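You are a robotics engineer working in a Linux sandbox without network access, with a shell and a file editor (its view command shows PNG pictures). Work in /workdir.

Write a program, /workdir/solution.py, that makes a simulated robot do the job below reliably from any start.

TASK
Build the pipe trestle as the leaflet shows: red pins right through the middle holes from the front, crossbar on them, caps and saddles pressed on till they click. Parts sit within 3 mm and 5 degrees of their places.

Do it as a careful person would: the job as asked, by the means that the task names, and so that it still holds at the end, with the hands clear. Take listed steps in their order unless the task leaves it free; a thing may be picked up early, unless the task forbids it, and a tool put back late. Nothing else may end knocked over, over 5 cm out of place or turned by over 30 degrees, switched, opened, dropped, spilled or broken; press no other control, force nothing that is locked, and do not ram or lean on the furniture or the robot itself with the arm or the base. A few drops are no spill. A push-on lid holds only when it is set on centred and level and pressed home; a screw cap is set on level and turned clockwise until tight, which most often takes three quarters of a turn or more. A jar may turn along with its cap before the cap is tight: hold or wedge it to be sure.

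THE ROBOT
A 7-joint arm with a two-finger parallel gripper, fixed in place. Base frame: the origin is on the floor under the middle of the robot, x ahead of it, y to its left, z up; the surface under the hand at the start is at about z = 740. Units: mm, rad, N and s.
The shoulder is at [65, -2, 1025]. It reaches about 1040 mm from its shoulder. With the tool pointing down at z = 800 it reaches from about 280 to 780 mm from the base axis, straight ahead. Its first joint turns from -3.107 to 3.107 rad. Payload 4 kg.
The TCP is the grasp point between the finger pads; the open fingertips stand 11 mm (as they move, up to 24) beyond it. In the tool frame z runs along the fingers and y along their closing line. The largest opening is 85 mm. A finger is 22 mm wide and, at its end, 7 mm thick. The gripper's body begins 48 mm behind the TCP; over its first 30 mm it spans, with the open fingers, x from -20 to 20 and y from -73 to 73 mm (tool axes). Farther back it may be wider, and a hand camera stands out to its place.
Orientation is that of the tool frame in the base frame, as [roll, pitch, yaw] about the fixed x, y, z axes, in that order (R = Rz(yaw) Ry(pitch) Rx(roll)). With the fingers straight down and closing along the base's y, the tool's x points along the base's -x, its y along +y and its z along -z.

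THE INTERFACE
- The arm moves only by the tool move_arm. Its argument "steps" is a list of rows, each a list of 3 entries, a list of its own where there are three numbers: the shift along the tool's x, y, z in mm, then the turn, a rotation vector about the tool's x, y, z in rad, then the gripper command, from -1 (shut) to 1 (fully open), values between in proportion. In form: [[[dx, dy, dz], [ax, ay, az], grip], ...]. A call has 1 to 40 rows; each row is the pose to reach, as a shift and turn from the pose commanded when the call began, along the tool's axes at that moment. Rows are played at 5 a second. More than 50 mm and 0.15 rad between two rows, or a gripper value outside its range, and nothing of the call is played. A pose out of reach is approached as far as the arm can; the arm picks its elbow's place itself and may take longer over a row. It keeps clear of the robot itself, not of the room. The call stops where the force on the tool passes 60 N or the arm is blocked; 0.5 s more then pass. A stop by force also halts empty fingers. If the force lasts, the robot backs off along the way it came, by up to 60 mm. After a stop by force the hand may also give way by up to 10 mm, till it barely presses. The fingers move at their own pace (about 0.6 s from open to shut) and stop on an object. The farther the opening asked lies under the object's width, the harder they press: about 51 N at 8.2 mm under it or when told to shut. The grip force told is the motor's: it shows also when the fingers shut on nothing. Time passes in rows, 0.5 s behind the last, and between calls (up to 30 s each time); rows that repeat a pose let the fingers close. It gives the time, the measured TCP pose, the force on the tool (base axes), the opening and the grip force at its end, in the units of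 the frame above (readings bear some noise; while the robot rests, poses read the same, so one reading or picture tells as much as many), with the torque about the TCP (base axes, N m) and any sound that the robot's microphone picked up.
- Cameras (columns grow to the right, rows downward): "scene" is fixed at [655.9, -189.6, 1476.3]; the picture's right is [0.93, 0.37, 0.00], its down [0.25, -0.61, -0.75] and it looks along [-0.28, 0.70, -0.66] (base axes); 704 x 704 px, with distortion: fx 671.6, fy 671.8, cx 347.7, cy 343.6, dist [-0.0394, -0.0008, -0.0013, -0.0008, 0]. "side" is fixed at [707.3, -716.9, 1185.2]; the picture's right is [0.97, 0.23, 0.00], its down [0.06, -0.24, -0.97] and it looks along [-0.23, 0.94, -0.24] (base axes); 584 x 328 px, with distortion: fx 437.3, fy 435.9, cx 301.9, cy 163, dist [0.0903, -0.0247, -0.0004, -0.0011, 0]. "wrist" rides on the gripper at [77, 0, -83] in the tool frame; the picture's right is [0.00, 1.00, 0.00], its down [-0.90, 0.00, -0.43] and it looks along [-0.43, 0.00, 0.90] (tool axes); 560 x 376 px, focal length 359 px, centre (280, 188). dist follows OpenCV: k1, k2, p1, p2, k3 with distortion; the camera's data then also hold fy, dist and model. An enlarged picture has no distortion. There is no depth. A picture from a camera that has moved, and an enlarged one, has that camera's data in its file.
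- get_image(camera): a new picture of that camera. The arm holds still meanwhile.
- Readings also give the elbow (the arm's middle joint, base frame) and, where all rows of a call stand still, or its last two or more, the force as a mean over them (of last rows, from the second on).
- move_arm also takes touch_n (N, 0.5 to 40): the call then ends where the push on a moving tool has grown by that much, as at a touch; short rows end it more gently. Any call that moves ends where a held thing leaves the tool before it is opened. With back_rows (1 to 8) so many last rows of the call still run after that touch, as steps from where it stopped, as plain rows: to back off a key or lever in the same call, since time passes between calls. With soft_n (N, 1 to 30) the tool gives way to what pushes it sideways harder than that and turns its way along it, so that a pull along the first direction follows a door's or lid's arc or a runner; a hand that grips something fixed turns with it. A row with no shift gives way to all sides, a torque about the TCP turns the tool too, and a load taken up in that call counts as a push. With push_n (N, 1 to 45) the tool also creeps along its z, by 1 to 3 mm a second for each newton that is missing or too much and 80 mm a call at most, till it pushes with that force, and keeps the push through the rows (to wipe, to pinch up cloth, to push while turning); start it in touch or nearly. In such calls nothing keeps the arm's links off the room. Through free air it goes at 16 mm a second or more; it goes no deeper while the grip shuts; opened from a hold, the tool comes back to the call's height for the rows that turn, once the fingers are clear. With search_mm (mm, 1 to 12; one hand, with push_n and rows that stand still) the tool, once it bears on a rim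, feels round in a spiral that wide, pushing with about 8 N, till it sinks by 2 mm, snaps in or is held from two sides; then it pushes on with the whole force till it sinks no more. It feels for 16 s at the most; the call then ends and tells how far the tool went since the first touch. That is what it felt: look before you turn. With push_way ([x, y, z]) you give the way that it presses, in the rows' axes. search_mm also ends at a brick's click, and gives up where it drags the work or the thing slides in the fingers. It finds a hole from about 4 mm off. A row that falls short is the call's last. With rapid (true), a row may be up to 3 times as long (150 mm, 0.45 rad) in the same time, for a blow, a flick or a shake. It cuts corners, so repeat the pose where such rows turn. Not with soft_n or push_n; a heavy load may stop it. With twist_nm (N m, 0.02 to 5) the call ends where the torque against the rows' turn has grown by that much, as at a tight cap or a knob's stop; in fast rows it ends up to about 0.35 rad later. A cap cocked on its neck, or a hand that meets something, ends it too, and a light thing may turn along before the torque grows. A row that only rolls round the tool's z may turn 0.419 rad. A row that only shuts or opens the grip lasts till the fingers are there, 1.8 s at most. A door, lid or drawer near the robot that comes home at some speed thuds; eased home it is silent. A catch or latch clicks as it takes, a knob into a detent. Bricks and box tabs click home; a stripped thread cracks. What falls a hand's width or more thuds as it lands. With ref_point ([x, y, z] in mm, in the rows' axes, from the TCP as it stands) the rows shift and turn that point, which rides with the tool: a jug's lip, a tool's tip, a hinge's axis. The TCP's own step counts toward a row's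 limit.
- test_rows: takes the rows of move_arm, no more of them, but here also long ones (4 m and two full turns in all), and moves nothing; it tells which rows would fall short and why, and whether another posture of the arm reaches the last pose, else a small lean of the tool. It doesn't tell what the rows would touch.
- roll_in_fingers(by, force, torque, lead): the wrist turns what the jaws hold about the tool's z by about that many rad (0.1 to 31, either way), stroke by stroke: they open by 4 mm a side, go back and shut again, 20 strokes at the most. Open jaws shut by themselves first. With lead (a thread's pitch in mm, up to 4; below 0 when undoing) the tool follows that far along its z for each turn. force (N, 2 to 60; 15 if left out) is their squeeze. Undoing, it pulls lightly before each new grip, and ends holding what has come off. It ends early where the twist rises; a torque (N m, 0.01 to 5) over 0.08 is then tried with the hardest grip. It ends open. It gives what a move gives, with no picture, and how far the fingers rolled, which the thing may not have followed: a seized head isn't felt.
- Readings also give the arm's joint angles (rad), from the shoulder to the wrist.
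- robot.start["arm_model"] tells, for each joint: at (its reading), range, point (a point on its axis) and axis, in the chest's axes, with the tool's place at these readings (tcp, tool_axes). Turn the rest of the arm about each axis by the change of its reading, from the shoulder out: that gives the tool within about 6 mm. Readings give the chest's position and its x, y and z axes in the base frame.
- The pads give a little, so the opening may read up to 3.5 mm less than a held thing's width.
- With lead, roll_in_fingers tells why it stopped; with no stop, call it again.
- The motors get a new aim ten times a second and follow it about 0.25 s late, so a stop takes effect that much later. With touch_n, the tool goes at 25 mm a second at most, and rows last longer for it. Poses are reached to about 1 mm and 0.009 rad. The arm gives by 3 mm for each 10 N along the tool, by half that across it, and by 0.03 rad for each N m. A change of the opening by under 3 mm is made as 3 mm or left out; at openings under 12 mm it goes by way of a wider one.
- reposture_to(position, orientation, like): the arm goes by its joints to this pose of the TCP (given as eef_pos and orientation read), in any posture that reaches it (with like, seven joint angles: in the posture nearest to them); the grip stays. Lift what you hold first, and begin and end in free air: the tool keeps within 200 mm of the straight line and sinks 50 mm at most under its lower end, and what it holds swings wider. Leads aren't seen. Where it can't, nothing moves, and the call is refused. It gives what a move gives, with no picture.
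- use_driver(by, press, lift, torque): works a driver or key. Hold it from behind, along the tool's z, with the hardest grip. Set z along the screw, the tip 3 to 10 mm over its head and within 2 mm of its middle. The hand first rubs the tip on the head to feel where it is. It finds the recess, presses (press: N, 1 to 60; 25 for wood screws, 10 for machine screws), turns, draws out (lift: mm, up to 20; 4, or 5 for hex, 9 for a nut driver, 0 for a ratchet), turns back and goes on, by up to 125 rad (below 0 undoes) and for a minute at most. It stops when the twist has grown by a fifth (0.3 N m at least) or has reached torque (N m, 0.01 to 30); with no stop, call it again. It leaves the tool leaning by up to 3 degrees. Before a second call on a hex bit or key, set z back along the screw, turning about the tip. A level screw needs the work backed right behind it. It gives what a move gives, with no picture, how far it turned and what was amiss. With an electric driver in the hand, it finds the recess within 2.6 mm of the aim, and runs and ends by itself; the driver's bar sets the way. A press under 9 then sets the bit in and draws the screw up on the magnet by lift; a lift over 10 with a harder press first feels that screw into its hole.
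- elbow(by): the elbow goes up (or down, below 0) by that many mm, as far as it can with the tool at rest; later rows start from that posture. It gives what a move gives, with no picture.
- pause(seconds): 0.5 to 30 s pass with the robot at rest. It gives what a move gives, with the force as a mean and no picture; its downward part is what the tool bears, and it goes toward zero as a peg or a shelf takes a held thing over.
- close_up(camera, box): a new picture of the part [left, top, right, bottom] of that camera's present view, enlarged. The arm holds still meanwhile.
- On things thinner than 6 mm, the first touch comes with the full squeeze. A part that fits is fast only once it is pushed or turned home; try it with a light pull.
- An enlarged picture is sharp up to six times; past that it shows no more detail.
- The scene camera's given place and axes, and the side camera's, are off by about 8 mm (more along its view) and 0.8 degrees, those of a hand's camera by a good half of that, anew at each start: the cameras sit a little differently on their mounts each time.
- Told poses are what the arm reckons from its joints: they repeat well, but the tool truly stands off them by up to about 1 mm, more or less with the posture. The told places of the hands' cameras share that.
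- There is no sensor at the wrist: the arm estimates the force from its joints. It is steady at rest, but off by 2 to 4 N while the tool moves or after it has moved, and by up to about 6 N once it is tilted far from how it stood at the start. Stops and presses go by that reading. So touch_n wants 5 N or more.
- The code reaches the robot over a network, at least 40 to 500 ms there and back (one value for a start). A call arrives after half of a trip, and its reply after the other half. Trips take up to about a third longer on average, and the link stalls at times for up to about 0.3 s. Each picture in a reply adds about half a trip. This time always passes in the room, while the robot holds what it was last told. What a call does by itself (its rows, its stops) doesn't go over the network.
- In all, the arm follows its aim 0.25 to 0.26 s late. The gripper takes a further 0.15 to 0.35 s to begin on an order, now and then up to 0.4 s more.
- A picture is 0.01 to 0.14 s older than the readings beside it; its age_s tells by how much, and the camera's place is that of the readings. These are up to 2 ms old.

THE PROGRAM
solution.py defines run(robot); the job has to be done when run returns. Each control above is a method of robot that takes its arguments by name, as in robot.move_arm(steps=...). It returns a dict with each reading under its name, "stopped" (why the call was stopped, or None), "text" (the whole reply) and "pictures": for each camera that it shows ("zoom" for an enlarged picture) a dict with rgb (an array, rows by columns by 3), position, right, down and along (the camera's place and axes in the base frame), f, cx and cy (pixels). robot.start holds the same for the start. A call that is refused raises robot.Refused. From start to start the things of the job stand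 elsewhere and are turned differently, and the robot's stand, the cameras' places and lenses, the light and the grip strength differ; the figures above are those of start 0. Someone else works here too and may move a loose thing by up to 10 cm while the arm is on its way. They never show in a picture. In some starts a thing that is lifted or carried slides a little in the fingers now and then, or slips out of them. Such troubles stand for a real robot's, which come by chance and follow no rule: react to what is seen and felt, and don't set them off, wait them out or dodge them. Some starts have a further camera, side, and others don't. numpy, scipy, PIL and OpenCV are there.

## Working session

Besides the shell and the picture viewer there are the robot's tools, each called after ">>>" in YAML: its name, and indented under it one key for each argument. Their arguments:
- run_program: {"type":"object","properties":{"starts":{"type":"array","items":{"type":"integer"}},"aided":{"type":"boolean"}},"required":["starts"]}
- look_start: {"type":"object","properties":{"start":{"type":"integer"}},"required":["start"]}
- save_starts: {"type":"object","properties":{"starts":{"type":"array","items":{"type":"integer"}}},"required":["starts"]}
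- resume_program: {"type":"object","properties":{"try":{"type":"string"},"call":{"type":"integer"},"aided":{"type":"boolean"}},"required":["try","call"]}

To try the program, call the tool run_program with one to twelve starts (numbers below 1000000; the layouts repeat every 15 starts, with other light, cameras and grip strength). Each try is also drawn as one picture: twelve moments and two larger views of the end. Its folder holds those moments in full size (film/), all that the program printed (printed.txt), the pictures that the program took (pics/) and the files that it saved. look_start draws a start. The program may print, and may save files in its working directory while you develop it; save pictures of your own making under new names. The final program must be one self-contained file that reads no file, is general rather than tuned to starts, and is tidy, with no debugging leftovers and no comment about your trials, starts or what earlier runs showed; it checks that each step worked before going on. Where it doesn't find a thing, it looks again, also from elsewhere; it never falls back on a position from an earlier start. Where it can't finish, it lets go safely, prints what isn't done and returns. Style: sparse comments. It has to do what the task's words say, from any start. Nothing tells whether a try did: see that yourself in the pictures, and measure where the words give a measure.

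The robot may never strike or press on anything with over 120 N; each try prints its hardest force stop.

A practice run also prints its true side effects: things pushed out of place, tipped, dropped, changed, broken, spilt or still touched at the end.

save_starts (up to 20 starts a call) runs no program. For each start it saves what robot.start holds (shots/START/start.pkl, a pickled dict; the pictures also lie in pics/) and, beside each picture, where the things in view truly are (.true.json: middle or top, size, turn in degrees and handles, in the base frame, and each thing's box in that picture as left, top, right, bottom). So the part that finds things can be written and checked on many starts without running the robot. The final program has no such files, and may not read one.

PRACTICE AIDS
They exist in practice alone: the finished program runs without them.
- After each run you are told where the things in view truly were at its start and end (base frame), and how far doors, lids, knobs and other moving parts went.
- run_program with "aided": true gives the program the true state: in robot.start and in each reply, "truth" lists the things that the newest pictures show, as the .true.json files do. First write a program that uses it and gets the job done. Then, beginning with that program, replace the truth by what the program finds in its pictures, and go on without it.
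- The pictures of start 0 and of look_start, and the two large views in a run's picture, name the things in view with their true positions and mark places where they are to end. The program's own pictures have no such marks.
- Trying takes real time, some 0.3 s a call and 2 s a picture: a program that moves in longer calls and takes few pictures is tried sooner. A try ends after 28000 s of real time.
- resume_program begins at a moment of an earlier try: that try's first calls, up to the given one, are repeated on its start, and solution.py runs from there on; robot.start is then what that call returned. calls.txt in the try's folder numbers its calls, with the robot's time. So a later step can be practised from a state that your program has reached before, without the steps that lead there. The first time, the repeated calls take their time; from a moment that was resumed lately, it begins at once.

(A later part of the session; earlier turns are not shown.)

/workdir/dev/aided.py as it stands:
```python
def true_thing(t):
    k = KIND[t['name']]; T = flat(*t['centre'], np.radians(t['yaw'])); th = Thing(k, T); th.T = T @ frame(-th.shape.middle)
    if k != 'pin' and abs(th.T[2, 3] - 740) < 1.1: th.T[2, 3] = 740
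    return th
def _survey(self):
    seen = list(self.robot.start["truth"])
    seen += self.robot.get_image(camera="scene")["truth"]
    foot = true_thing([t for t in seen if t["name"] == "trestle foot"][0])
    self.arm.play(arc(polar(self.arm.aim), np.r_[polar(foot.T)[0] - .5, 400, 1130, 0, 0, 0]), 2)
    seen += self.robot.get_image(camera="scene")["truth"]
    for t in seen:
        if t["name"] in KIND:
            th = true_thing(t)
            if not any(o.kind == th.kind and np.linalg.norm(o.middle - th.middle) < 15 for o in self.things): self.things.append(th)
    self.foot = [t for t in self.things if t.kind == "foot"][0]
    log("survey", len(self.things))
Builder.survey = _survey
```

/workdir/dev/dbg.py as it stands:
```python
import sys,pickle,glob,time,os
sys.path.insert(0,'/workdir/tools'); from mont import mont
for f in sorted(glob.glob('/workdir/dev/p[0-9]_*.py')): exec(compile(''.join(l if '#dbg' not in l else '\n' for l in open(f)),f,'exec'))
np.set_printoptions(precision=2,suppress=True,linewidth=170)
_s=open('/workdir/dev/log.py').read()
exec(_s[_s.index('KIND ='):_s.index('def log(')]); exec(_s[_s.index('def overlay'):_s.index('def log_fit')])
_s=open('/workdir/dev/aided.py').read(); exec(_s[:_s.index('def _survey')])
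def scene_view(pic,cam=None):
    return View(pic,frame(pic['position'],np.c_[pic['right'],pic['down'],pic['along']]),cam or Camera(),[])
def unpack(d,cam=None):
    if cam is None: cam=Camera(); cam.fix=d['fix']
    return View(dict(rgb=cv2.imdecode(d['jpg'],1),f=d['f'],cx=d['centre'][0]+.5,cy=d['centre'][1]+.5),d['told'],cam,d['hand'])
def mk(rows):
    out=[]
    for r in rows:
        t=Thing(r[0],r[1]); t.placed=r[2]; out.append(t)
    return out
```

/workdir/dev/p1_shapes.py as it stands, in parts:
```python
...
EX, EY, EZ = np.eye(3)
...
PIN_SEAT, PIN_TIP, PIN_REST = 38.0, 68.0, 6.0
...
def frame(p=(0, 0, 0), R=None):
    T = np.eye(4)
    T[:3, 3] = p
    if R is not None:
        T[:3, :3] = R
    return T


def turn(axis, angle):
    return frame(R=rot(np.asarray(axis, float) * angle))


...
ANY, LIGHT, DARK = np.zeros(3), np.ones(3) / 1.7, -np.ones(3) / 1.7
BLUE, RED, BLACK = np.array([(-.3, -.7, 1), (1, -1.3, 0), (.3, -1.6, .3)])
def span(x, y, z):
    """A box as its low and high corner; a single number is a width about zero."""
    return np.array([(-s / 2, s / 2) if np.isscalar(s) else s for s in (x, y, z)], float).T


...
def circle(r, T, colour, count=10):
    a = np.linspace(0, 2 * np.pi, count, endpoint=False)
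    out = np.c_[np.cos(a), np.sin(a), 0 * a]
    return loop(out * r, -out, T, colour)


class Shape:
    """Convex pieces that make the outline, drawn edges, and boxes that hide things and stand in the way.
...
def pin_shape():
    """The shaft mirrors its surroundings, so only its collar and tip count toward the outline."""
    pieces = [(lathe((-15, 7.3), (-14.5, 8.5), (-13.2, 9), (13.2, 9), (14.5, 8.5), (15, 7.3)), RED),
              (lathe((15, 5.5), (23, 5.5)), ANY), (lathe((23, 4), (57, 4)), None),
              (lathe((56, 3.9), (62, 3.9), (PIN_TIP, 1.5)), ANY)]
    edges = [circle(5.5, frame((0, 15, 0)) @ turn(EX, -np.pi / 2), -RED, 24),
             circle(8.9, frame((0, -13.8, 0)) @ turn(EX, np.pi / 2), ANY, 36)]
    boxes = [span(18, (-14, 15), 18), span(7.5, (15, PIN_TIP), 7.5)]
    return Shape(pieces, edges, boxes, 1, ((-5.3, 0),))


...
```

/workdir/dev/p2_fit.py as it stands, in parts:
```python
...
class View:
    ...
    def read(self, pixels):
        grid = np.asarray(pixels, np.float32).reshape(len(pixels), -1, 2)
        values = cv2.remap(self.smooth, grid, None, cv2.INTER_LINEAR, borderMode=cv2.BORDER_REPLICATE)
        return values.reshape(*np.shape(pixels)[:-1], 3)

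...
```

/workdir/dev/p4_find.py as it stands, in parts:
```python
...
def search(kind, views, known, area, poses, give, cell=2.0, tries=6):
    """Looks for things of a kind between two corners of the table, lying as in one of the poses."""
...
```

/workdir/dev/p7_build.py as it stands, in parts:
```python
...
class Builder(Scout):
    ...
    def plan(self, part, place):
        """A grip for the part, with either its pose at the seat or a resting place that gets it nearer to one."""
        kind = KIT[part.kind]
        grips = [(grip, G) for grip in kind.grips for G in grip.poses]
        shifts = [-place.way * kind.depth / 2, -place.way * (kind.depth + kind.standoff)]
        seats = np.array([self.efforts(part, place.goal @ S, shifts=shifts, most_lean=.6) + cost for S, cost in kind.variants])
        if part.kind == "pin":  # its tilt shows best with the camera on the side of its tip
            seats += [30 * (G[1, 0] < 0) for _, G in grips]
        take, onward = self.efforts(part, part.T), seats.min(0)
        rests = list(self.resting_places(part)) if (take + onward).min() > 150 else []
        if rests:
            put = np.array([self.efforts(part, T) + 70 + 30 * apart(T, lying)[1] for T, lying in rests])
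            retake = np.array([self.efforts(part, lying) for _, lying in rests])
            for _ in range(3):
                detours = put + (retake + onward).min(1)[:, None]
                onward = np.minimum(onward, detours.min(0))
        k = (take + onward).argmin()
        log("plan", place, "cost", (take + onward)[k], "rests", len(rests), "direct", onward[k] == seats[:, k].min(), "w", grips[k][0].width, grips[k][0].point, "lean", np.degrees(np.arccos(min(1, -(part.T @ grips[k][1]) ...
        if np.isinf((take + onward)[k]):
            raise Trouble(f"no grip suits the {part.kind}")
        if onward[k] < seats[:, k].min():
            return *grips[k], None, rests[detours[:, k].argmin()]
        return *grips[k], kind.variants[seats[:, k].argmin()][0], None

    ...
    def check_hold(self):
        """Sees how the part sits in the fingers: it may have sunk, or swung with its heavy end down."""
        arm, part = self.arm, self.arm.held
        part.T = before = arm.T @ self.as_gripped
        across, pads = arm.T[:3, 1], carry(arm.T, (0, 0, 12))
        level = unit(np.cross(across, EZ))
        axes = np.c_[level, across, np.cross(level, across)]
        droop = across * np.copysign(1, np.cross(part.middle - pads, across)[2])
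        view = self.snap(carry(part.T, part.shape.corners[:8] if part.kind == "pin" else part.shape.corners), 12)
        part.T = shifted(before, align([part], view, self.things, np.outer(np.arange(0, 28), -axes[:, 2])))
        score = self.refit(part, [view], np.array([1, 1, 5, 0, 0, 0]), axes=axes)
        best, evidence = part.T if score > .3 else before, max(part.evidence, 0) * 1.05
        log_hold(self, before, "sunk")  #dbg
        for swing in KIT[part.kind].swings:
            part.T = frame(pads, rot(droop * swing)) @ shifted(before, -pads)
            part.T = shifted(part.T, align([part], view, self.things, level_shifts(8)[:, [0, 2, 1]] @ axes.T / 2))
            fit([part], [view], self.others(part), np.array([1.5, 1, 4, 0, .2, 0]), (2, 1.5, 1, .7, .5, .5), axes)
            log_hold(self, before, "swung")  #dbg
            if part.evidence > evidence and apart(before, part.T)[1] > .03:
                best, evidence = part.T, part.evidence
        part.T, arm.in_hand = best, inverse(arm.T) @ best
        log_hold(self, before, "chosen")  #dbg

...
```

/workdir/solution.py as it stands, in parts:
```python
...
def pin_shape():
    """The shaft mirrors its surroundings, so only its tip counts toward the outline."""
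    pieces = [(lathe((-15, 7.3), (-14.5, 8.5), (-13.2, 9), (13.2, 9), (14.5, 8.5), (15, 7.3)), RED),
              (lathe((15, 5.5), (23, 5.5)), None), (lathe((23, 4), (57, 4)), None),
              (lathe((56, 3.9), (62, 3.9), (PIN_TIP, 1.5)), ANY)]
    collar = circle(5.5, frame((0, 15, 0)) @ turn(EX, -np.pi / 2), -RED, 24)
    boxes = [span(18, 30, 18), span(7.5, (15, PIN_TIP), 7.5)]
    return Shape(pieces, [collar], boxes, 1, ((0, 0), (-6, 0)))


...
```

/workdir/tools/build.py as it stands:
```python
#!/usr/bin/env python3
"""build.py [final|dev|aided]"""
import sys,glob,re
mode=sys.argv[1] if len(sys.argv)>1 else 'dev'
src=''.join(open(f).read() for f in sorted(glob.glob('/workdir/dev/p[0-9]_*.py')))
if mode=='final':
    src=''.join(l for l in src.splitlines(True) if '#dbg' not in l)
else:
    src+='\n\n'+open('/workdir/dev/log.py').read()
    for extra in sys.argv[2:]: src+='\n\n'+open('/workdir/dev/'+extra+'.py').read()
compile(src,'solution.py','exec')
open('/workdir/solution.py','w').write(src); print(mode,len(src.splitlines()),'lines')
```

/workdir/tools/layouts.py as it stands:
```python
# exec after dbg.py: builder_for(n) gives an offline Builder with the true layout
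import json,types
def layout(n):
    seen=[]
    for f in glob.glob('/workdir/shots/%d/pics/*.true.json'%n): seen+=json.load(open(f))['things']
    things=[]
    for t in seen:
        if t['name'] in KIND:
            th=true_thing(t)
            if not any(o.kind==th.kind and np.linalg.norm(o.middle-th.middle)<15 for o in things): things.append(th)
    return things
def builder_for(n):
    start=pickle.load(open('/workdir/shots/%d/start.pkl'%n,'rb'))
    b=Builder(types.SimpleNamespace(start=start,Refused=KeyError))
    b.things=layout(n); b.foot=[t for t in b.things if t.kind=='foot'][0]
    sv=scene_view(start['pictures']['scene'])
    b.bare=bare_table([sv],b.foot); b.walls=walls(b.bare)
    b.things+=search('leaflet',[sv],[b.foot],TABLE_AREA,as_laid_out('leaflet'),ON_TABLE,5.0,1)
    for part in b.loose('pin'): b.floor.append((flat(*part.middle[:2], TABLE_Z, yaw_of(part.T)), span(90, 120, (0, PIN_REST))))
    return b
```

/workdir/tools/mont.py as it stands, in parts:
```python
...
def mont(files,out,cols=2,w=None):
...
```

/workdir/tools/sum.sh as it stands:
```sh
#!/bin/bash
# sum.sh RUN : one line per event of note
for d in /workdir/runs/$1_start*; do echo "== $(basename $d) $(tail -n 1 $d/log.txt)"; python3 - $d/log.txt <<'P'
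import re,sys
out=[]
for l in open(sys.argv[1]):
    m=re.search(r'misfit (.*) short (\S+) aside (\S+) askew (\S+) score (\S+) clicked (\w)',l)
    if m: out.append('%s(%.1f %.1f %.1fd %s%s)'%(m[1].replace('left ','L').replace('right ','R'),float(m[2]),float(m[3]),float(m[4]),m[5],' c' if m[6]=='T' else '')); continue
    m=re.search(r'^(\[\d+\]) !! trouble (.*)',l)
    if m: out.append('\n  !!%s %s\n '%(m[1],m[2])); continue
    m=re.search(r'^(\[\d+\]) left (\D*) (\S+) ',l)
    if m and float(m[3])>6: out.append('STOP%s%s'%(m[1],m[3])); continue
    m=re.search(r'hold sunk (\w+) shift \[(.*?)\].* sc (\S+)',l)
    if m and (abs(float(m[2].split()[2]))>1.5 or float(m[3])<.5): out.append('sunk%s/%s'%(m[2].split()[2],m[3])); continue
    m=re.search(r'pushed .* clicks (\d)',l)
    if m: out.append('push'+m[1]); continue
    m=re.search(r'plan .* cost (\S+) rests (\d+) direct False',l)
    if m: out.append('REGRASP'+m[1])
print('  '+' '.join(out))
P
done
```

```bash
cd /workdir && python3 - <<'P'
def sub(f,a,b):
    s=open(f).read(); assert s.count(a)==1,(f,a,s.count(a)); open(f,'w').write(s.replace(a,b))
f='dev/p7_build.py'
sub(f,"np.array([1, 1, 5, 0, 0, 0]), axes=axes)","np.array([.15, 1, 5, 0, 0, 0]), axes=axes)")
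sub(f,"max(part.evidence, 0) * 1.05","max(part.evidence, 0) * 1.15")
sub(f,"seats += [30 * (G[1, 0] < 0)","seats += [45 * (G[1, 0] < 0)")
P
python3 /tmp/t5.py > /tmp/o1.txt; cp dev/p1_shapes.py /tmp/p1_bak.py
python3 - <<'P'
f='/workdir/dev/p1_shapes.py'; s=open(f).read()
a='''    edges = [circle(5.5, frame((0, 15, 0)) @ turn(EX, -np.pi / 2), -RED, 24),
             circle(8.9, frame((0, -13.8, 0)) @ turn(EX, np.pi / 2), ANY, 36)]
    boxes = [span(18, (-14, 15), 18), span(7.5, (15, PIN_TIP), 7.5)]
    return Shape(pieces, edges, boxes, 1, ((-5.3, 0),))'''
assert a in s
open(f,'w').write(s.replace(a,'''    collar = circle(5.5, frame((0, 15, 0)) @ turn(EX, -np.pi / 2), -RED, 24)
    boxes = [span(18, 30, 18), span(7.5, (15, PIN_TIP), 7.5)]
    return Shape(pieces, [collar], boxes, 1, ((-5.3, 0),))'''))
P
python3 /tmp/t5.py > /tmp/o2.txt; paste <(head -27 /tmp/o1.txt | awk '{printf "%-50s\n",$0}') <(head -27 /tmp/o2.txt); tail -11 /tmp/o1.txt
```

```text
tip  0    0.0d  -0.8mm    0.0d  -0.7mm            	tip  0    0.0d  -0.8mm    0.0d  -0.7mm
tip  3   -0.6d  -0.1mm    0.0d  -1.3mm            	tip  3   -0.7d  -0.1mm   -0.6d  -0.0mm
tip  6   -0.9d   0.2mm    0.3d  -2.0mm            	tip  6   -1.0d   0.3mm   -0.5d  -0.3mm
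tip 11   -0.7d  -0.2mm   -1.6d   1.7mm            	tip 11   -0.8d  -0.1mm   -2.0d   2.4mm
hnd  0    1.9d  -1.4mm    0.0d   0.3mm            	hnd  0    0.0d   0.8mm    3.3d  -3.1mm
hnd  3    0.9d  -1.3mm    0.7d  -1.1mm            	hnd  3   -0.3d  -0.2mm    0.4d  -0.9mm
hnd  6   -0.9d   0.2mm   -0.5d  -0.4mm            	hnd  6   -0.4d  -0.1mm   -0.3d  -0.7mm
hnd 11    0.2d  -0.3mm   -5.7d   3.1mm            	hnd 11    0.0d  -0.2mm   -1.0d  -0.5mm
tip  0    0.0d  -0.3mm    0.0d  -0.3mm            	tip  0    0.0d  -0.3mm    0.0d  -0.3mm
tip  6   -0.7d  -0.1mm   -0.2d  -0.6mm            	tip  6   -0.9d   0.2mm   -0.7d   0.4mm
tip 11    2.9d  -5.4mm    1.1d  -1.8mm            	tip 11    3.1d  -5.7mm    2.8d  -4.7mm
hnd  0    2.3d  -1.6mm    0.0d  -0.0mm            	hnd  0    0.0d   0.0mm    0.0d   0.1mm
hnd  3    3.1d  -1.6mm    3.0d  -1.6mm            	hnd  3    0.1d  -0.2mm    2.6d  -1.8mm
hnd  6    0.6d  -0.4mm   -0.0d  -0.0mm            	hnd  6    3.1d  -2.7mm    1.3d  -1.2mm
hnd 11   -0.8d   0.3mm   -0.7d   0.2mm            	hnd 11   -1.0d   0.3mm   -2.4d   0.9mm
012_start14/al017    3.8d  -5.5mm                 	012_start14/al017   11.5d -10.8mm
012_start14/al028    0.0d  -1.2mm                 	012_start14/al028    0.0d  -0.7mm
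012_start14/al034    0.0d  -0.7mm                 	012_start14/al034    5.4d  -5.2mm
012_start4/al017   -0.0d  -0.2mm                  	012_start4/al017   -0.0d  -0.2mm
012_start14/scan1.pkl ['0.78', '0.81']            	012_start14/scan1.pkl ['0.78', '0.81']
012_start14/scan2.pkl ['0.76', '0.76']            	012_start14/scan2.pkl ['0.76', '0.76']
012_start2/scan1.pkl ['0.76', '0.83']             	012_start2/scan1.pkl ['0.76', '0.83']
012_start2/scan2.pkl ['0.78']                     	012_start2/scan2.pkl ['0.76']
012_start4/scan1.pkl ['0.76', '0.83']             	012_start4/scan1.pkl ['0.76', '0.83']
013_start20/scan1.pkl ['0.77', '0.79']            	013_start20/scan1.pkl ['0.77', '0.79']
013_start26/scan1.pkl ['0.70', '0.73']            	013_start26/scan1.pkl ['0.67', '0.73']
013_start26/scan2.pkl ['0.73', '0.74']            	013_start26/scan2.pkl ['0.74', '0.74']
012_start14/al005.pkl post [-0.16  0.08  0.03] 0.0 | was [-0.    0.1  -0.13]  0.84
012_start14/al011.pkl post [-0.04  0.08  0.12] 0.0 | was [0.   0.08 0.09]  0.86
012_start14/al040.pkl crossbar [-0.02 -0.02  4.7 ] 0.0 | was [-0.03 -0.02  4.73]  0.67
012_start2/al005.pkl post [ 0.07 -0.1   0.38] 0.0 | was [ 0.   -0.1   0.46]  0.78
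012_start2/al011.pkl post [-0.09 -0.16  0.17] 0.0 | was [-0.01 -0.17  0.11]  0.81
012_start2/al035.pkl crossbar [-0.05 -0.09 -0.19] 0.0 | was [ 0.   -0.1  -0.15]  0.76
012_start4/al005.pkl post [ 0.02  0.33 -0.02] 0.0 | was [ 0.    0.33 -0.01]  0.85
012_start4/al011.pkl post [-0.02  0.1   0.06] 0.0 | was [0.   0.1  0.04]  0.92
012_start4/al028.pkl crossbar [-0.02  0.01 -0.4 ] 0.0 | was [-0.    0.01 -0.37]  0.92
013_start20/al005.pkl post [ 0.01 -0.09  0.15] 0.0 | was [-0.02 -0.1   0.18]  0.90
013_start26/al005.pkl post [-0.05 -0.13  0.38] 0.0 | was [-0.   -0.14  0.35]  0.64
```

```bash
cd /workdir && cp /tmp/p1_bak.py dev/p1_shapes.py && python3 - <<'P'
f='tools/sum.sh'; s=open(f).read()
s=s.replace('''    m=re.search(r'pushed .* clicks''','''    m=re.search(r'hold chosen (\\w+) .* turn \\[(.*?)\\]',l)
    if m and abs(float(m[2].split()[1]))>.5: out.append('SWUNG%s'%m[2].split()[1]); continue
    m=re.search(r'\\] stage (-?\\d+) (\\S+)',l)
    if m: out.append('s%g'%round(float(m[2]),1)); continue
    m=re.search(r'pushed .* clicks''')
open(f,'w').write(s)
P
python3 tools/build.py dev
```

```text
dev 1582 lines
```

>>> run_program:
  starts: [29,14,15,16,17,19]

```text
start 29: the program ran to its end; ended at 608 s after 284 calls; force stops 0; side effects: none; picture: runs/014_start29/film.png
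truly, at the start (base frame, mm): trestle foot middle [482.0, -4.0, 767.0], turned 84.0 degrees; sleeved crossbar middle [352.0, 208.0, 758.0], turned -104.0 degrees; trestle post middle [584.0, -154.0, 825.0], turned 88.0 degrees; locking pin middle [363.0, -282.0, 755.0], turned -84.0 degrees; trestle post middle [602.0, -40.0, 825.0], turned -133.0 degrees; locking pin middle [368.0, -342.0, 755.0], turned -84.0 degrees; post cap middle [518.0, -252.0, 750.0], turned -102.0 degrees; pipe saddle middle [589.0, -265.0, 755.0], turned -116.0 degrees; post cap middle [500.0, -368.0, 750.0], turned -92.0 degrees; pipe saddle middle [676.0, -367.0, 755.0], turned -157.0 degrees; leaflet middle [793.0, -29.0, 873.0], turned -107.0 degrees; pin rest middle [362.0, -313.0, 748.0], turned -85.0 degrees
truly, at the end (base frame, mm): trestle foot middle [482.0, -4.0, 767.0], turned 84.0 degrees; sleeved crossbar middle [482.0, -4.0, 869.0], turned -96.0 degrees; trestle post middle [471.0, -104.0, 837.0], turned 84.0 degrees; locking pin middle [483.0, -105.0, 846.0], turned 85.0 degrees; trestle post middle [492.0, 95.0, 837.0], turned -96.0 degrees; locking pin middle [504.0, 94.0, 846.0], turned 84.0 degrees; post cap middle [471.0, -104.0, 921.0], turned -96.0 degrees; pipe saddle middle [477.0, -40.0, 883.0], turned 84.0 degrees; post cap middle [492.0, 95.0, 921.0], turned -96.0 degrees; pipe saddle middle [485.0, 32.0, 883.0], turned -96.0 degrees; leaflet middle [793.0, -29.0, 873.0], turned -107.0 degrees
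truly, parts that move: brown sample box lid flap turns from 90 (shut) to 0 (open) degrees: 0 at the start, 0 to 0 on the way, 0 at the end; brown sample box left lid wing turns from 90 (shut) to 0 (open) degrees: 0 at the start, 0 to 0 on the way, 0 at the end; brown sample box lid turns from 90 (shut) to 0 (open) degrees: 0 at the start, 0 to 0 on the way, 0 at the end; brown sample box right lid wing turns from 90 (shut) to 0 (open) degrees: 0 at the start, 0 to 0 on the way, 0 at the end
left cap: the cap could not be gripped
The trestle is built.

start 14: the program ran to its end; ended at 343 s after 158 calls; force stops 0; side effects: none; picture: runs/014_start14/film.png
truly, at the start (base frame, mm): trestle foot middle [482.0, -4.0, 767.0], turned 84.0 degrees; sleeved crossbar middle [352.0, 208.0, 758.0], turned -104.0 degrees; trestle post middle [584.0, -154.0, 825.0], turned 88.0 degrees; locking pin middle [363.0, -282.0, 755.0], turned -84.0 degrees; trestle post middle [602.0, -40.0, 825.0], turned -133.0 degrees; locking pin middle [369.0, -342.0, 755.0], turned -84.0 degrees; post cap middle [518.0, -252.0, 750.0], turned -102.0 degrees; pipe saddle middle [589.0, -264.0, 755.0], turned -116.0 degrees; post cap middle [500.0, -368.0, 750.0], turned -92.0 degrees; pipe saddle middle [676.0, -367.0, 755.0], turned -157.0 degrees; leaflet middle [793.0, -28.0, 873.0], turned -107.0 degrees
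truly, at the end (base frame, mm): trestle foot middle [482.0, -4.0, 767.0], turned 84.0 degrees; sleeved crossbar middle [352.0, 208.0, 758.0], turned -104.0 degrees; trestle post middle [471.0, -104.0, 837.0], turned 84.0 degrees; locking pin middle [483.0, -106.0, 846.0], turned 84.0 degrees; trestle post middle [492.0, 95.0, 837.0], turned -96.0 degrees; locking pin middle [605.0, 70.0, 749.0], turned -94.0 degrees; post cap middle [518.0, -252.0, 750.0], turned -102.0 degrees; pipe saddle middle [589.0, -264.0, 755.0], turned -116.0 degrees; post cap middle [500.0, -368.0, 750.0], turned -92.0 degrees; pipe saddle middle [676.0, -367.0, 755.0], turned -157.0 degrees; leaflet middle [793.0, -28.0, 873.0], turned -107.0 degrees
truly, parts that move: brown sample box lid flap turns from 90 (shut) to 0 (open) degrees: 0 at the start, 0 to 0 on the way, 0 at the end; brown sample box left lid wing turns from 90 (shut) to 0 (open) degrees: 0 at the start, 0 to 0 on the way, 0 at the end; brown sample box lid turns from 90 (shut) to 0 (open) degrees: 0 at the start, 0 to 0 on the way, 0 at the end
right pin: the pin slipped out of the fingers
right pin: the pin slipped out of the fingers
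right pin: no grip suits the pin
right pin: no grip suits the pin
right pin: no grip suits the pin
right pin: no grip suits the pin
right pin: no grip suits the pin
right pin: no grip suits the pin
right pin: no grip suits the pin
right pin: no grip suits the pin
right pin: no grip suits the pin
right pin: no grip suits the pin
Stopped: the right pin could not be fitted. Not done: right pin, crossbar, left cap, right cap, left saddle, right saddle

start 15: the program ran to its end; ended at 650 s after 362 calls; force stops 0; side effects: none; picture: runs/014_start15/film.png
truly, at the start (base frame, mm): trestle foot middle [503.0, 413.0, 767.0], turned -131.0 degrees; sleeved crossbar middle [372.0, 602.0, 758.0], turned -73.0 degrees; trestle post middle [349.0, 409.0, 825.0], turned -137.0 degrees; locking pin middle [552.0, 274.0, 755.0], turned -59.0 degrees; trestle post middle [191.0, 669.0, 825.0], turned -108.0 degrees; locking pin middle [582.0, 223.0, 755.0], turned -59.0 degrees; post cap middle [592.0, 366.0, 750.0], turned -29.0 degrees; pipe saddle middle [667.0, 394.0, 755.0], turned -46.0 degrees; post cap middle [674.0, 313.0, 750.0], turned 116.0 degrees; pipe saddle middle [756.0, 399.0, 755.0], turned -146.0 degrees; pin rest middle [564.0, 247.0, 748.0], turned -59.0 degrees
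truly, at the end (base frame, mm): trestle foot middle [503.0, 413.0, 767.0], turned -131.0 degrees; sleeved crossbar middle [503.0, 413.0, 869.0], turned -131.0 degrees; trestle post middle [569.0, 489.0, 837.0], turned -131.0 degrees; locking pin middle [560.0, 497.0, 846.0], turned -132.0 degrees; trestle post middle [438.0, 338.0, 837.0], turned -131.0 degrees; locking pin middle [429.0, 346.0, 846.0], turned -133.0 degrees; post cap middle [569.0, 489.0, 921.0], turned -41.0 degrees; pipe saddle middle [527.0, 440.0, 883.0], turned -131.0 degrees; post cap middle [438.0, 338.0, 921.0], turned 139.0 degrees; pipe saddle middle [480.0, 385.0, 883.0], turned -132.0 degrees; pin rest middle [564.0, 247.0, 748.0], turned -59.0 degrees
truly, parts that move: brown sample box lid flap turns from 90 (shut) to 0 (open) degrees: 0 at the start, 0 to 0 on the way, 0 at the end; brown sample box left lid wing turns from 90 (shut) to 0 (open) degrees: 0 at the start, 0 to 0 on the way, 0 at the end; brown sample box lid turns from 90 (shut) to 0 (open) degrees: 0 at the start, 0 to 0 on the way, 0 at the end; brown sample box right lid wing turns from 90 (shut) to 0 (open) degrees: 0 at the start, 0 to 0 on the way, 0 at the end
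crossbar: the crossbar is not where it was
right cap: the cap could not be gripped
right cap: the cap could not be gripped
The trestle is built.

start 16: the program ran to its end; ended at 519 s after 275 calls; force stops 0; side effects: none; picture: runs/014_start16/film.png
truly, at the start (base frame, mm): trestle foot middle [368.0, 491.0, 767.0], turned 138.0 degrees; sleeved crossbar middle [106.0, 583.0, 758.0], turned -40.0 degrees; trestle post middle [275.0, 399.0, 825.0], turned -101.0 degrees; locking pin middle [427.0, 222.0, 755.0], turned -65.0 degrees; trestle post middle [269.0, 714.0, 825.0], turned -109.0 degrees; locking pin middle [453.0, 167.0, 755.0], turned -65.0 degrees; post cap middle [549.0, 282.0, 750.0], turned -109.0 degrees; pipe saddle middle [592.0, 421.0, 755.0], turned -64.0 degrees; post cap middle [577.0, 216.0, 750.0], turned -47.0 degrees; pipe saddle middle [685.0, 434.0, 755.0], turned -74.0 degrees; pin rest middle [437.0, 193.0, 748.0], turned -65.0 degrees
truly, at the end (base frame, mm): trestle foot middle [368.0, 491.0, 767.0], turned 138.0 degrees; sleeved crossbar middle [368.0, 491.0, 869.0], turned -42.0 degrees; trestle post middle [442.0, 424.0, 837.0], turned -132.0 degrees; locking pin middle [449.0, 433.0, 846.0], turned 137.0 degrees; trestle post middle [294.0, 558.0, 837.0], turned -132.0 degrees; locking pin middle [301.0, 566.0, 846.0], turned 139.0 degrees; post cap middle [442.0, 424.0, 921.0], turned -132.0 degrees; pipe saddle middle [394.0, 466.0, 883.0], turned -42.0 degrees; post cap middle [294.0, 558.0, 921.0], turned -42.0 degrees; pipe saddle middle [340.0, 515.0, 883.0], turned -42.0 degrees; pin rest middle [437.0, 193.0, 748.0], turned -65.0 degrees
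truly, parts that move: brown sample box lid flap turns from 90 (shut) to 0 (open) degrees: 0 at the start, 0 to 0 on the way, 0 at the end; brown sample box lid turns from 90 (shut) to 0 (open) degrees: 0 at the start, 0 to 0 on the way, 0 at the end; brown sample box left lid wing turns from 90 (shut) to 0 (open) degrees: 0 at the start, 0 to 0 on the way, 0 at the end
The trestle is built.

start 17: the program ran to its end; ended at 746 s after 388 calls; force stops 0; side effects: none; picture: runs/014_start17/film.png
truly, at the start (base frame, mm): trestle foot middle [509.0, 475.0, 767.0], turned 133.0 degrees; sleeved crossbar middle [214.0, 430.0, 758.0], turned -53.0 degrees; trestle post middle [345.0, 511.0, 825.0], turned -67.0 degrees; locking pin middle [565.0, 180.0, 755.0], turned 161.0 degrees; trestle post middle [388.0, 241.0, 825.0], turned 133.0 degrees; locking pin middle [624.0, 152.0, 755.0], turned -47.0 degrees; post cap middle [692.0, 208.0, 750.0], turned -52.0 degrees; pipe saddle middle [712.0, 345.0, 755.0], turned -33.0 degrees; post cap middle [711.0, 123.0, 750.0], turned -10.0 degrees; pipe saddle middle [784.0, 283.0, 755.0], turned -64.0 degrees; pin rest middle [601.0, 172.0, 748.0], turned -47.0 degrees
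truly, at the end (base frame, mm): trestle foot middle [508.0, 474.0, 767.0], turned 133.0 degrees; sleeved crossbar middle [507.0, 474.0, 869.0], turned -47.0 degrees; trestle post middle [439.0, 547.0, 837.0], turned -47.0 degrees; locking pin middle [585.0, 409.0, 846.0], turned 134.0 degrees; trestle post middle [576.0, 401.0, 837.0], turned 133.0 degrees; locking pin middle [448.0, 555.0, 846.0], turned 131.0 degrees; post cap middle [576.0, 401.0, 921.0], turned 133.0 degrees; pipe saddle middle [532.0, 447.0, 883.0], turned 133.0 degrees; post cap middle [439.0, 547.0, 921.0], turned 43.0 degrees; pipe saddle middle [482.0, 500.0, 883.0], turned -47.0 degrees; pin rest middle [590.0, 177.0, 748.0], turned -45.0 degrees
right pin: the pin is not where it was
crossbar: the crossbar could not be gripped
left cap: the cap does not go in
The trestle is built.

start 19: the program ran to its end; ended at 582 s after 300 calls; force stops 0; side effects: none; picture: runs/014_start19/film.png
truly, at the start (base frame, mm): trestle foot middle [451.0, 326.0, 767.0], turned 136.0 degrees; sleeved crossbar middle [227.0, 370.0, 758.0], turned 127.0 degrees; trestle post middle [217.0, 266.0, 825.0], turned -104.0 degrees; locking pin middle [545.0, 99.0, 755.0], turned -72.0 degrees; trestle post middle [283.0, 506.0, 825.0], turned 162.0 degrees; locking pin middle [564.0, 42.0, 755.0], turned -72.0 degrees; post cap middle [648.0, 170.0, 750.0], turned 177.0 degrees; pipe saddle middle [687.0, 231.0, 755.0], turned 55.0 degrees; post cap middle [743.0, 181.0, 750.0], turned -73.0 degrees; pipe saddle middle [782.0, 281.0, 755.0], turned -10.0 degrees; leaflet middle [623.0, 521.0, 873.0], turned -47.0 degrees; pin rest middle [551.0, 69.0, 748.0], turned -72.0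 degrees
truly, at the end (base frame, mm): trestle foot middle [451.0, 326.0, 767.0], turned 136.0 degrees; sleeved crossbar middle [451.0, 326.0, 869.0], turned -44.0 degrees; trestle post middle [523.0, 257.0, 837.0], turned -134.0 degrees; locking pin middle [532.0, 265.0, 846.0], turned 136.0 degrees; trestle post middle [379.0, 395.0, 837.0], turned 136.0 degrees; locking pin middle [387.0, 403.0, 846.0], turned 136.0 degrees; post cap middle [523.0, 257.0, 921.0], turned 136.0 degrees; pipe saddle middle [477.0, 301.0, 883.0], turned -44.0 degrees; post cap middle [379.0, 395.0, 921.0], turned -44.0 degrees; pipe saddle middle [425.0, 351.0, 883.0], turned 137.0 degrees; leaflet middle [623.0, 521.0, 873.0], turned -47.0 degrees; pin rest middle [551.0, 69.0, 748.0], turned -72.0 degrees
truly, parts that move: brown sample box lid flap turns from 90 (shut) to 0 (open) degrees: 0 at the start, 0 to 0 on the way, 0 at the end; brown sample box right lid wing turns from 90 (shut) to 0 (open) degrees: 0 at the start, 0 to 0 on the way, 0 at the end; brown sample box lid turns from 90 (shut) to 0 (open) degrees: 0 at the start, 0 to 0 on the way, 0 at the end; brown sample box left lid wing turns from 90 (shut) to 0 (open) degrees: 0 at the start, 0 to 0 on the way, 0 at the end
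left cap: the cap could not be gripped
The trestle is built.
```

```bash
cd /workdir; tools/sum.sh 014; cat runs/014_*/printed.txt
```

```text
== 014_start14 [158] cpu 18.25
  Lpost(-0.1 0.1 0.1d 0.99) Rpost(0.1 0.5 0.0d 0.99) s0 s-0.5 s-0.5 Lpin(0.6 1.7 0.5d 1.00) 
  !![125] right pin the pin slipped out of the fingers
  
  !![146] right pin the pin slipped out of the fingers
  
  !![156] right pin no grip suits the pin
  
  !![156] right pin no grip suits the pin
  
  !![156] right pin no grip suits the pin
  
  !![156] right pin no grip suits the pin
  
  !![156] right pin no grip suits the pin
  
  !![156] right pin no grip suits the pin
  
  !![156] right pin no grip suits the pin
  
  !![156] right pin no grip suits the pin
  
  !![156] right pin no grip suits the pin
  
  !![156] right pin no grip suits the pin
 
== 014_start15 [362] cpu 35.73
  Lpost(-0.3 0.3 0.2d 0.99) Rpost(0.2 0.3 0.1d 1.00) s-0.5 s-0.5 s-0.5 Lpin(0.1 1.3 0.3d 1.00) s0 s-0.5 s-0.5 Rpin(0.2 1.2 0.1d 0.99) 
  !![145] crossbar the crossbar is not where it was
  sunk1.92/0.54 SWUNG4.62 crossbar(-2.1 0.8 1.9d 0.76) STOP[200]9.28 Lcap(3.2 0.8 0.4d 0.92) push1 Lcap(-0.3 0.8 0.1d 0.90 c) 
  !![232] right cap the cap could not be gripped
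  
  !![253] right cap the cap could not be gripped
  Rcap(-0.1 0.8 0.1d 0.90 c) REGRASP109.78 Lsaddle(0.6 0.3 0.8d 0.92) push1 Lsaddle(-0.5 0.8 0.8d 1.00 c) Rsaddle(-0.4 0.1 0.4d 0.99) push1 Rsaddle(-0.6 0.8 1.3d 1.00 c)
== 014_start16 [275] cpu 20.16
  Lpost(-0.1 0.1 0.3d 1.00) Rpost(-0.1 0.5 0.1d 1.00) s0 s0 s0 Lpin(0.5 1.8 0.4d 1.00) s0 s-0.5 s-0.5 Rpin(7.1 1.9 1.0d 0.99) push0 Rpin(0.3 1.9 1.9d 0.89) sunk4.15/0.65 crossbar(-1.2 0.6 0.1d 0.83) Lcap(-0.0 0.2 0.1d 1.00 c) sunk8.26/0.74 Rcap(-0.4 0.3 0.1d 1.00 c) sunk3.01/0.70 Lsaddle(-0.9 0.5 0.9d 0.91 c) REGRASP130.64 Rsaddle(0.3 0.5 0.7d 0.87) push1 Rsaddle(-0.5 0.2 0.5d 0.99 c)
== 014_start17 [388] cpu 31.75
  Lpost(0.1 0.2 0.2d 0.97) Rpost(0.3 0.6 0.2d 1.00) s0 s0.5 s0.5 Lpin(5.4 1.3 0.1d 1.00) push0 Lpin(0.7 1.4 0.9d 0.80) 
  !![124] right pin the pin is not where it was
  s0 s0.5 s0.5 Rpin(6.4 1.6 0.5d 0.98) push0 Rpin(-1.1 1.8 0.2d 1.00) 
  !![177] crossbar the crossbar could not be gripped
  SWUNG-2.06 crossbar(-1.6 0.2 0.1d 0.71) sunk-0.72/0.41 STOP[228]16.73 sunk-0.7/0.44 STOP[236]16.50 sunk-0.53/0.40 STOP[243]16.45 STOP[251]16.67 sunk-0.4/0.49 STOP[261]12.62 sunk-1.39/0.48 STOP[268]17.41 
  !![269] left cap the cap does not go in
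  Lcap(-0.1 0.0 0.1d 1.00 c) Rcap(-0.4 0.5 0.1d 1.00 c) Lsaddle(-1.1 0.5 0.6d 0.99 c) REGRASP130.09 Rsaddle(-0.6 0.8 0.7d 0.98 c)
== 014_start19 [300] cpu 25.08
  Lpost(-0.2 0.3 0.1d 0.99) Rpost(0.3 0.4 0.1d 0.98) s0 s0 s0 Lpin(-0.3 1.8 0.2d 1.00) s-0.5 s0 s-0.5 Rpin(0.2 1.8 0.2d 1.00) crossbar(-3.0 0.7 0.8d 0.70) REGRASP553.86 
  !![170] left cap the cap could not be gripped
  Lcap(-0.1 0.2 0.0d 1.00 c) Rcap(-0.4 0.1 0.1d 1.00 c) Lsaddle(-1.3 0.8 1.0d 0.95 c) REGRASP187.11 Rsaddle(0.6 1.0 0.8d 0.96) push1 Rsaddle(-0.6 0.8 0.6d 0.97 c)
== 014_start29 [284] cpu 19.58
  Lpost(-0.1 0.4 0.2d 1.00) Rpost(0.1 0.6 0.1d 1.00) s0 s0 s0 Lpin(0.1 1.7 0.1d 1.00) s0 s0 s0 Rpin(0.2 1.9 0.2d 1.00) crossbar(-1.6 0.4 0.6d 0.77) 
  !![172] left cap the cap could not be gripped
  sunk-0.1/0.44 Lcap(-0.6 0.3 0.1d 1.00 c) Rcap(-0.6 0.6 0.1d 1.00 c) Lsaddle(-0.9 1.0 0.5d 0.97 c) Rsaddle(-0.1 0.6 0.4d 0.97) push1 Rsaddle(-0.7 0.1 0.5d 0.99 c)
right pin: the pin slipped out of the fingers
right pin: the pin slipped out of the fingers
right pin: no grip suits the pin
right pin: no grip suits the pin
right pin: no grip suits the pin
right pin: no grip suits the pin
right pin: no grip suits the pin
right pin: no grip suits the pin
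right pin: no grip suits the pin
right pin: no grip suits the pin
right pin: no grip suits the pin
right pin: no grip suits the pin
Stopped: the right pin could not be fitted. Not done: right pin, crossbar, left cap, right cap, left saddle, right saddle
crossbar: the crossbar is not where it was
right cap: the cap could not be gripped
right cap: the cap could not be gripped
The trestle is built.
The trestle is built.
right pin: the pin is not where it was
crossbar: the crossbar could not be gripped
left cap: the cap does not go in
The trestle is built.
left cap: the cap could not be gripped
The trestle is built.
left cap: the cap could not be gripped
The trestle is built.
```

```bash
cd /workdir && for s in 29:172 15:232 15:253 19:170; do d=runs/014_start${s%:*}; n=${s#*:}; echo "== $s"; awk -v n=$n -F'[][]' '$2>=n-9 && $2<=n' $d/log.txt | cut -c1-200; done
```

```text
== 29:172
[163] fit#34 cap (518.0 -252.0 750.5) yaw 77.6 tilt 0.0 sc 0.91 ev 61 
[164]   mv t=359 2 [ 517.2 -251.6  818.2] err [-0.8  0.4 -0.5] [ 1.  5. -1.] F [ 2. -1.  0.] w 50.40 j3,7 0.46 0.61   
[165]   mv t=362 4 [ 517.2 -252.   768.3] err [-0.8  0.  -0.4] [ 1.  5. -1.] F [2. 0. 2.] w 50.40 j3,7 0.41 0.64 {'touch_n': 10}  
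[166]   mv t=364 4 [ 517.3 -251.9  768.7] err [-0.7  0.1 -0. ] [ 1.  3. -1.] F [2. 0. 2.] w 50.40 j3,7 0.41 0.64   
[167]   mv t=366 4 [ 517.3 -252.   768.7] err [-1.5  0.2 -0.1] [ 1.  3. -1.] F [2. 0. 2.] w 50.40 j3,7 0.41 0.64   
[168]   mv t=367 4 [ 518.7 -252.2  768.4] err [-0.1 -0.1 -0.4] [ 1.  3. -1.] F [1. 0. 1.] w 50.40 j3,7 0.41 0.63   
[169]   mv t=369 4 [ 518.3 -251.3  768.5] err [ 0.9  0.6 -0.6] [ 1.  3. -1.] F [ 1. -1.  0.] w 50.40 j3,7 0.41 0.63   
[170] fit#35 cap (519.0 -252.3 750.5) yaw 77.6 tilt 0.0 sc 0.06 ev -45 
[171]   mv t=371 3 [ 518.2 -251.3  768.4] err [ 0.2  0.7 -0.3] [ 1.  3. -1.] F [ 1. -1.  0.] w 50.40 j3,7 0.41 0.63   
[172]   mv t=373 5 [ 517.9 -250.8  813.6] err [-0.4  0.5  0.2] [-0. -0.  0.] F [ 0. -1. -2.] w 50.40 j3,7 0.44 0.60   
[172] !! trouble left cap the cap could not be gripped
== 15:232
[223] fit#42 cap (567.9 488.3 920.2) yaw -130.9 tilt 0.1 sc 0.90 ev 53 
[223] !! misfit left cap short -0.27 aside 0.80 askew 0.14 score 0.90 clicked True
[223] plan right cap cost 10.56 rests 0 direct True w 34 [ 0.   0.  16.5] lean 0.00 side 0.00
[224]   mv t=402 17 [671.9 312.3 839.4] err [-0.7 -0.9  0.7] [-0. -0. -5.] F [-2. -2. -3.] w 50.30 j3,7 0.34 0.11   
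[225] fit#43 cap (669.7 311.4 750.5) yaw 26.4 tilt 0.0 sc 0.74 ev 39 
[226]   mv t=404 2 [669.  310.1 818.2] err [-0.7 -1.3 -0.5] [-0.  2. -4.] F [-0. -0. -0.] w 50.30 j3,7 0.33 0.11   
[227]   mv t=406 4 [669.4 310.3 768.3] err [-0.3 -1.1 -0.4] [-0.  2. -4.] F [ 0.  1. -1.] w 50.30 j3,7 0.35 0.13 {'touch_n': 10}  
[228]   mv t=408 4 [669.5 310.4 769. ] err [-0.2 -1.   0.3] [-1. -1. -4.] F [ 0.  1. -1.] w 50.30 j3,7 0.35 0.13   
[229]   mv t=409 4 [669.1 311.3 768.9] err [-0.8 -1.   0.4] [-2.  1. -4.] F [ 1.  1. -1.] w 50.30 j3,7 0.35 0.13   
[230] fit#44 cap (672.6 312.6 750.5) yaw 26.4 tilt 0.0 sc 0.81 ev 42 
[231]   mv t=410 3 [669.1 311.3 769. ] err [-0.6 -0.1  0.3] [-2.  1. -4.] F [ 1.  1. -1.] w 50.30 j3,7 0.35 0.13   
[232]   mv t=412 6 [669.2 311.5 814.2] err [0.1 0.1 0.2] [ 1. -2.  0.] F [-2. -0.  0.] w 50.30 j3,7 0.35 0.11   
[232] !! trouble right cap the cap could not be gripped
== 15:253
[244]   mv t=442 22 [670.3 312.5 844. ] err [ 0.3 -0.2 -0.2] [-1.  5. -5.] F [-2. -0. -2.] w 50.30 j3,7 0.18 0.14   
[245]   mv t=443 4 [671.7 312.8 838.3] err [-0.7 -0.1 -0.4] [ 1. -3. -3.] F [-1. -0. -1.] w 50.30 j3,7 0.20 0.05   
[246] fit#47 cap (669.5 311.0 750.5) yaw 26.4 tilt 0.0 sc 0.74 ev 39 
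[247]   mv t=444 2 [669.3 310.9 818.1] err [-0.2 -0.1 -0.6] [ 1. -3. -5.] F [ 0. -0. -0.] w 50.30 j3,7 0.19 0.06   
[248]   mv t=447 4 [669.4 310.9 768.8] err [-0.1 -0.1  0.1] [ 1. -3. -5.] F [-1. -0.  1.] w 50.30 j3,7 0.18 0.06 {'touch_n': 10}  
[249]   mv t=448 4 [669.3 310.8 768.8] err [-0.2 -0.2  0.1] [ 1. -3. -5.] F [-1. -0.  1.] w 50.30 j3,7 0.18 0.06   
[250]   mv t=450 4 [669.4 310.7 768.9] err [-0.3 -0.5  0.2] [ 2. -2. -3.] F [-1.  0.  1.] w 50.30 j3,7 0.18 0.07   
[251] fit#48 cap (672.3 312.7 750.5) yaw 26.5 tilt 0.0 sc 0.81 ev 41 
[252]   mv t=451 3 [669.4 310.8 768.8] err [-0.1 -0.2  0.1] [ 2. -3.  3.] F [-1.  0.  0.] w 50.30 j3,7 0.18 0.07   
[253]   mv t=453 6 [669.2 310.7 813.6] err [-0.1 -0.  -0.2] [-0.  0.  0.] F [-1.  2. -1.] w 50.30 j3,7 0.18 0.06   
[253] !! trouble right cap the cap could not be gripped
== 19:170
[161]   mv t=321 23 [738.9 180.9 852.1] err [ 0.1 -0.2 -0.2] [-0.  1.  1.] F [-0.  0.  0.] w 42.30 j3,7 0.01 0.05   
[162] fit#34 cap (741.5 181.1 757.1) yaw 16.5 tilt 175.7 sc 0.78 ev 35 
[163]   mv t=323 2 [737.6 180.1 831.8] err [-0.5 -0.1 -0.5] [-0.  1.  3.] F [-0.  2. -1.] w 42.30 j3,7 0.01 0.04   
[164]   mv t=326 4 [740.4 180.3 781.5] err [-0.4 -0.6 -0.9] [-0.  1.  3.] F [ 0.  1. -0.] w 42.30 j3,7 0.01 0.04 {'touch_n': 10}  
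[165]   mv t=327 4 [740.5 180.3 781.8] err [-0.3 -0.6 -0.6] [ 0. -1.  2.] F [ 0.  1. -0.] w 42.30 j3,7 0.01 0.04   
[166]   mv t=328 4 [741.5 181.3 782.8] err [ 0.5 -0.2 -0.2] [ 0. -1.  2.] F [0. 0. 0.] w 42.30 j3,7 0.01 0.04   
[167]   mv t=330 4 [740.3 181.2 782.8] err [0.3 0.7 0.8] [ 0. -1.  2.] F [0. 0. 0.] w 42.30 j3,7 0.01 0.04   
[168] fit#35 cap (741.5 180.6 757.1) yaw 16.0 tilt 175.7 sc 0.44 ev -1 
[169]   mv t=332 3 [740.2 181.2 782.7] err [-0.6  0.3  0.3] [ 0. -1.  2.] F [0. 0. 0.] w 42.30 j3,7 0.01 0.04   
[170]   mv t=334 6 [737.5 180.9 827.8] err [-0.3  0.4  0.2] [-0.  0. -0.] F [-0.  2.  1.] w 42.30 j3,7 0.01 0.04   
[170] !! trouble left cap the cap could not be gripped
```

```bash
cd /workdir && python3 - <<'P'
exec(open('/workdir/dev/dbg.py').read())
mont(['runs/014_start29/fit034.jpg','runs/014_start29/fit035.jpg','runs/014_start15/fit043.jpg','runs/014_start15/fit044.jpg','runs/014_start19/fit034.jpg','runs/014_start19/fit035.jpg'],'/tmp/m.png',2,560)
P
grep "search cap\|thing cap" runs/014_start19/log.txt runs/014_start15/log.txt| cut -c1-260
```

```text
runs/014_start19/log.txt:[42] search cap 0.44/0.79/77 0.42/0.37/-10 0.42/0.43/-3 0.41/0.52/13 0.40/0.33/-10 0.40/0.34/-10 best cap (647.2 170.8 750.5) yaw -2.9 tilt 0.0 sc 0.79 ev 77
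runs/014_start19/log.txt:[42] search cap 0.48/0.43/-2 0.46/0.49/4 0.45/0.38/-14 0.45/0.67/49 0.44/0.46/1 0.44/0.38/-9 0.43/0.56/7 0.43/0.39/-7 0.42/0.37/-10 0.42/0.40/-7 0.42/0.49/4 0.42/0.48/4 best cap (743.3 182.4 757.1) yaw 17.5 tilt 175.7 sc 0.67 ev 49
runs/014_start19/log.txt:[42] thing cap (647.2 170.8 750.5) yaw -2.9 tilt 0.0 sc 0.79 ev 77
runs/014_start19/log.txt:[42] thing cap (743.3 182.4 757.1) yaw 17.5 tilt 175.7 sc 0.67 ev 49
runs/014_start19/log.txt:[180] search cap 0.48/0.68/60 0.38/0.35/-16 0.34/0.29/-45 0.33/0.20/-43 0.28/0.25/-24 0.28/0.15/-53 best cap (742.2 182.2 750.5) yaw 16.5 tilt 0.0 sc 0.68 ev 60
runs/014_start19/log.txt:[180] thing cap (647.1 171.0 750.5) yaw -3.5 tilt 0.0 sc 0.69 ev 71
runs/014_start19/log.txt:[180] thing cap (742.2 182.2 750.5) yaw 16.5 tilt 0.0 sc 0.68 ev 60
runs/014_start15/log.txt:[43] search cap 0.44/0.78/82 0.41/0.37/-10 0.41/0.65/60 0.40/0.28/-25 0.39/0.27/-42 0.38/0.37/-10 best cap (672.6 313.2 750.5) yaw 27.4 tilt 0.0 sc 0.78 ev 82
runs/014_start15/log.txt:[43] search cap 0.44/0.31/-32 0.43/0.28/-29 0.41/0.33/-20 0.41/0.44/-1 0.41/0.42/-3 0.41/0.55/31 0.41/0.42/-10 0.40/0.36/-15 0.39/0.36/-16 0.39/0.15/-71 0.39/0.19/-57 0.39/0.41/-2 best cap (590.6 365.8 749.5) yaw 61.1 tilt 0.9 sc 0.55 
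runs/014_start15/log.txt:[43] search cap 0.46/0.65/63 0.45/0.47/5 0.45/0.49/11 0.45/0.47/6 0.44/0.31/-32 0.44/0.31/-25 0.43/0.56/34 0.43/0.64/60 0.43/0.28/-38 0.43/0.33/-21 0.43/0.58/41 0.43/0.47/4 0.43/0.37/-17 0.42/0.35/-17 0.42/0.36/-14 0.42/0.35/-23 best c
runs/014_start15/log.txt:[43] thing cap (672.6 313.2 750.5) yaw 27.4 tilt 0.0 sc 0.78 ev 82
runs/014_start15/log.txt:[43] thing cap (590.5 365.5 750.3) yaw 60.3 tilt 8.5 sc 0.65 ev 64
runs/014_start15/log.txt:[154] thing cap (672.6 313.2 750.5) yaw 27.4 tilt 0.0 sc 0.78 ev 82
runs/014_start15/log.txt:[154] thing cap (590.5 365.5 750.3) yaw 60.3 tilt 8.5 sc 0.65 ev 64
runs/014_start15/log.txt:[242] search cap 0.48/0.72/72 0.44/0.36/-17 0.37/0.31/-27 0.35/0.22/-44 0.33/0.23/-57 0.32/0.23/-46 best cap (672.4 312.9 750.5) yaw 26.3 tilt 0.0 sc 0.72 ev 73
runs/014_start15/log.txt:[242] thing cap (568.4 488.8 920.5) yaw -130.8 tilt 0.0 sc 0.90 ev 53
runs/014_start15/log.txt:[242] thing cap (672.4 312.9 750.5) yaw 26.3 tilt 0.0 sc 0.72 ev 73
runs/014_start15/log.txt:[264] search cap 0.48/0.71/69 0.44/0.36/-17 0.36/0.18/-53 0.34/0.24/-58 0.32/0.19/-54 0.32/0.30/-27 best cap (672.4 313.0 750.5) yaw 26.4 tilt 0.0 sc 0.71 ev 70
runs/014_start15/log.txt:[264] thing cap (568.4 488.8 920.5) yaw -130.8 tilt 0.0 sc 0.90 ev 53
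runs/014_start15/log.txt:[264] thing cap (672.4 313.0 750.5) yaw 26.4 tilt 0.0 sc 0.71 ev 70
```

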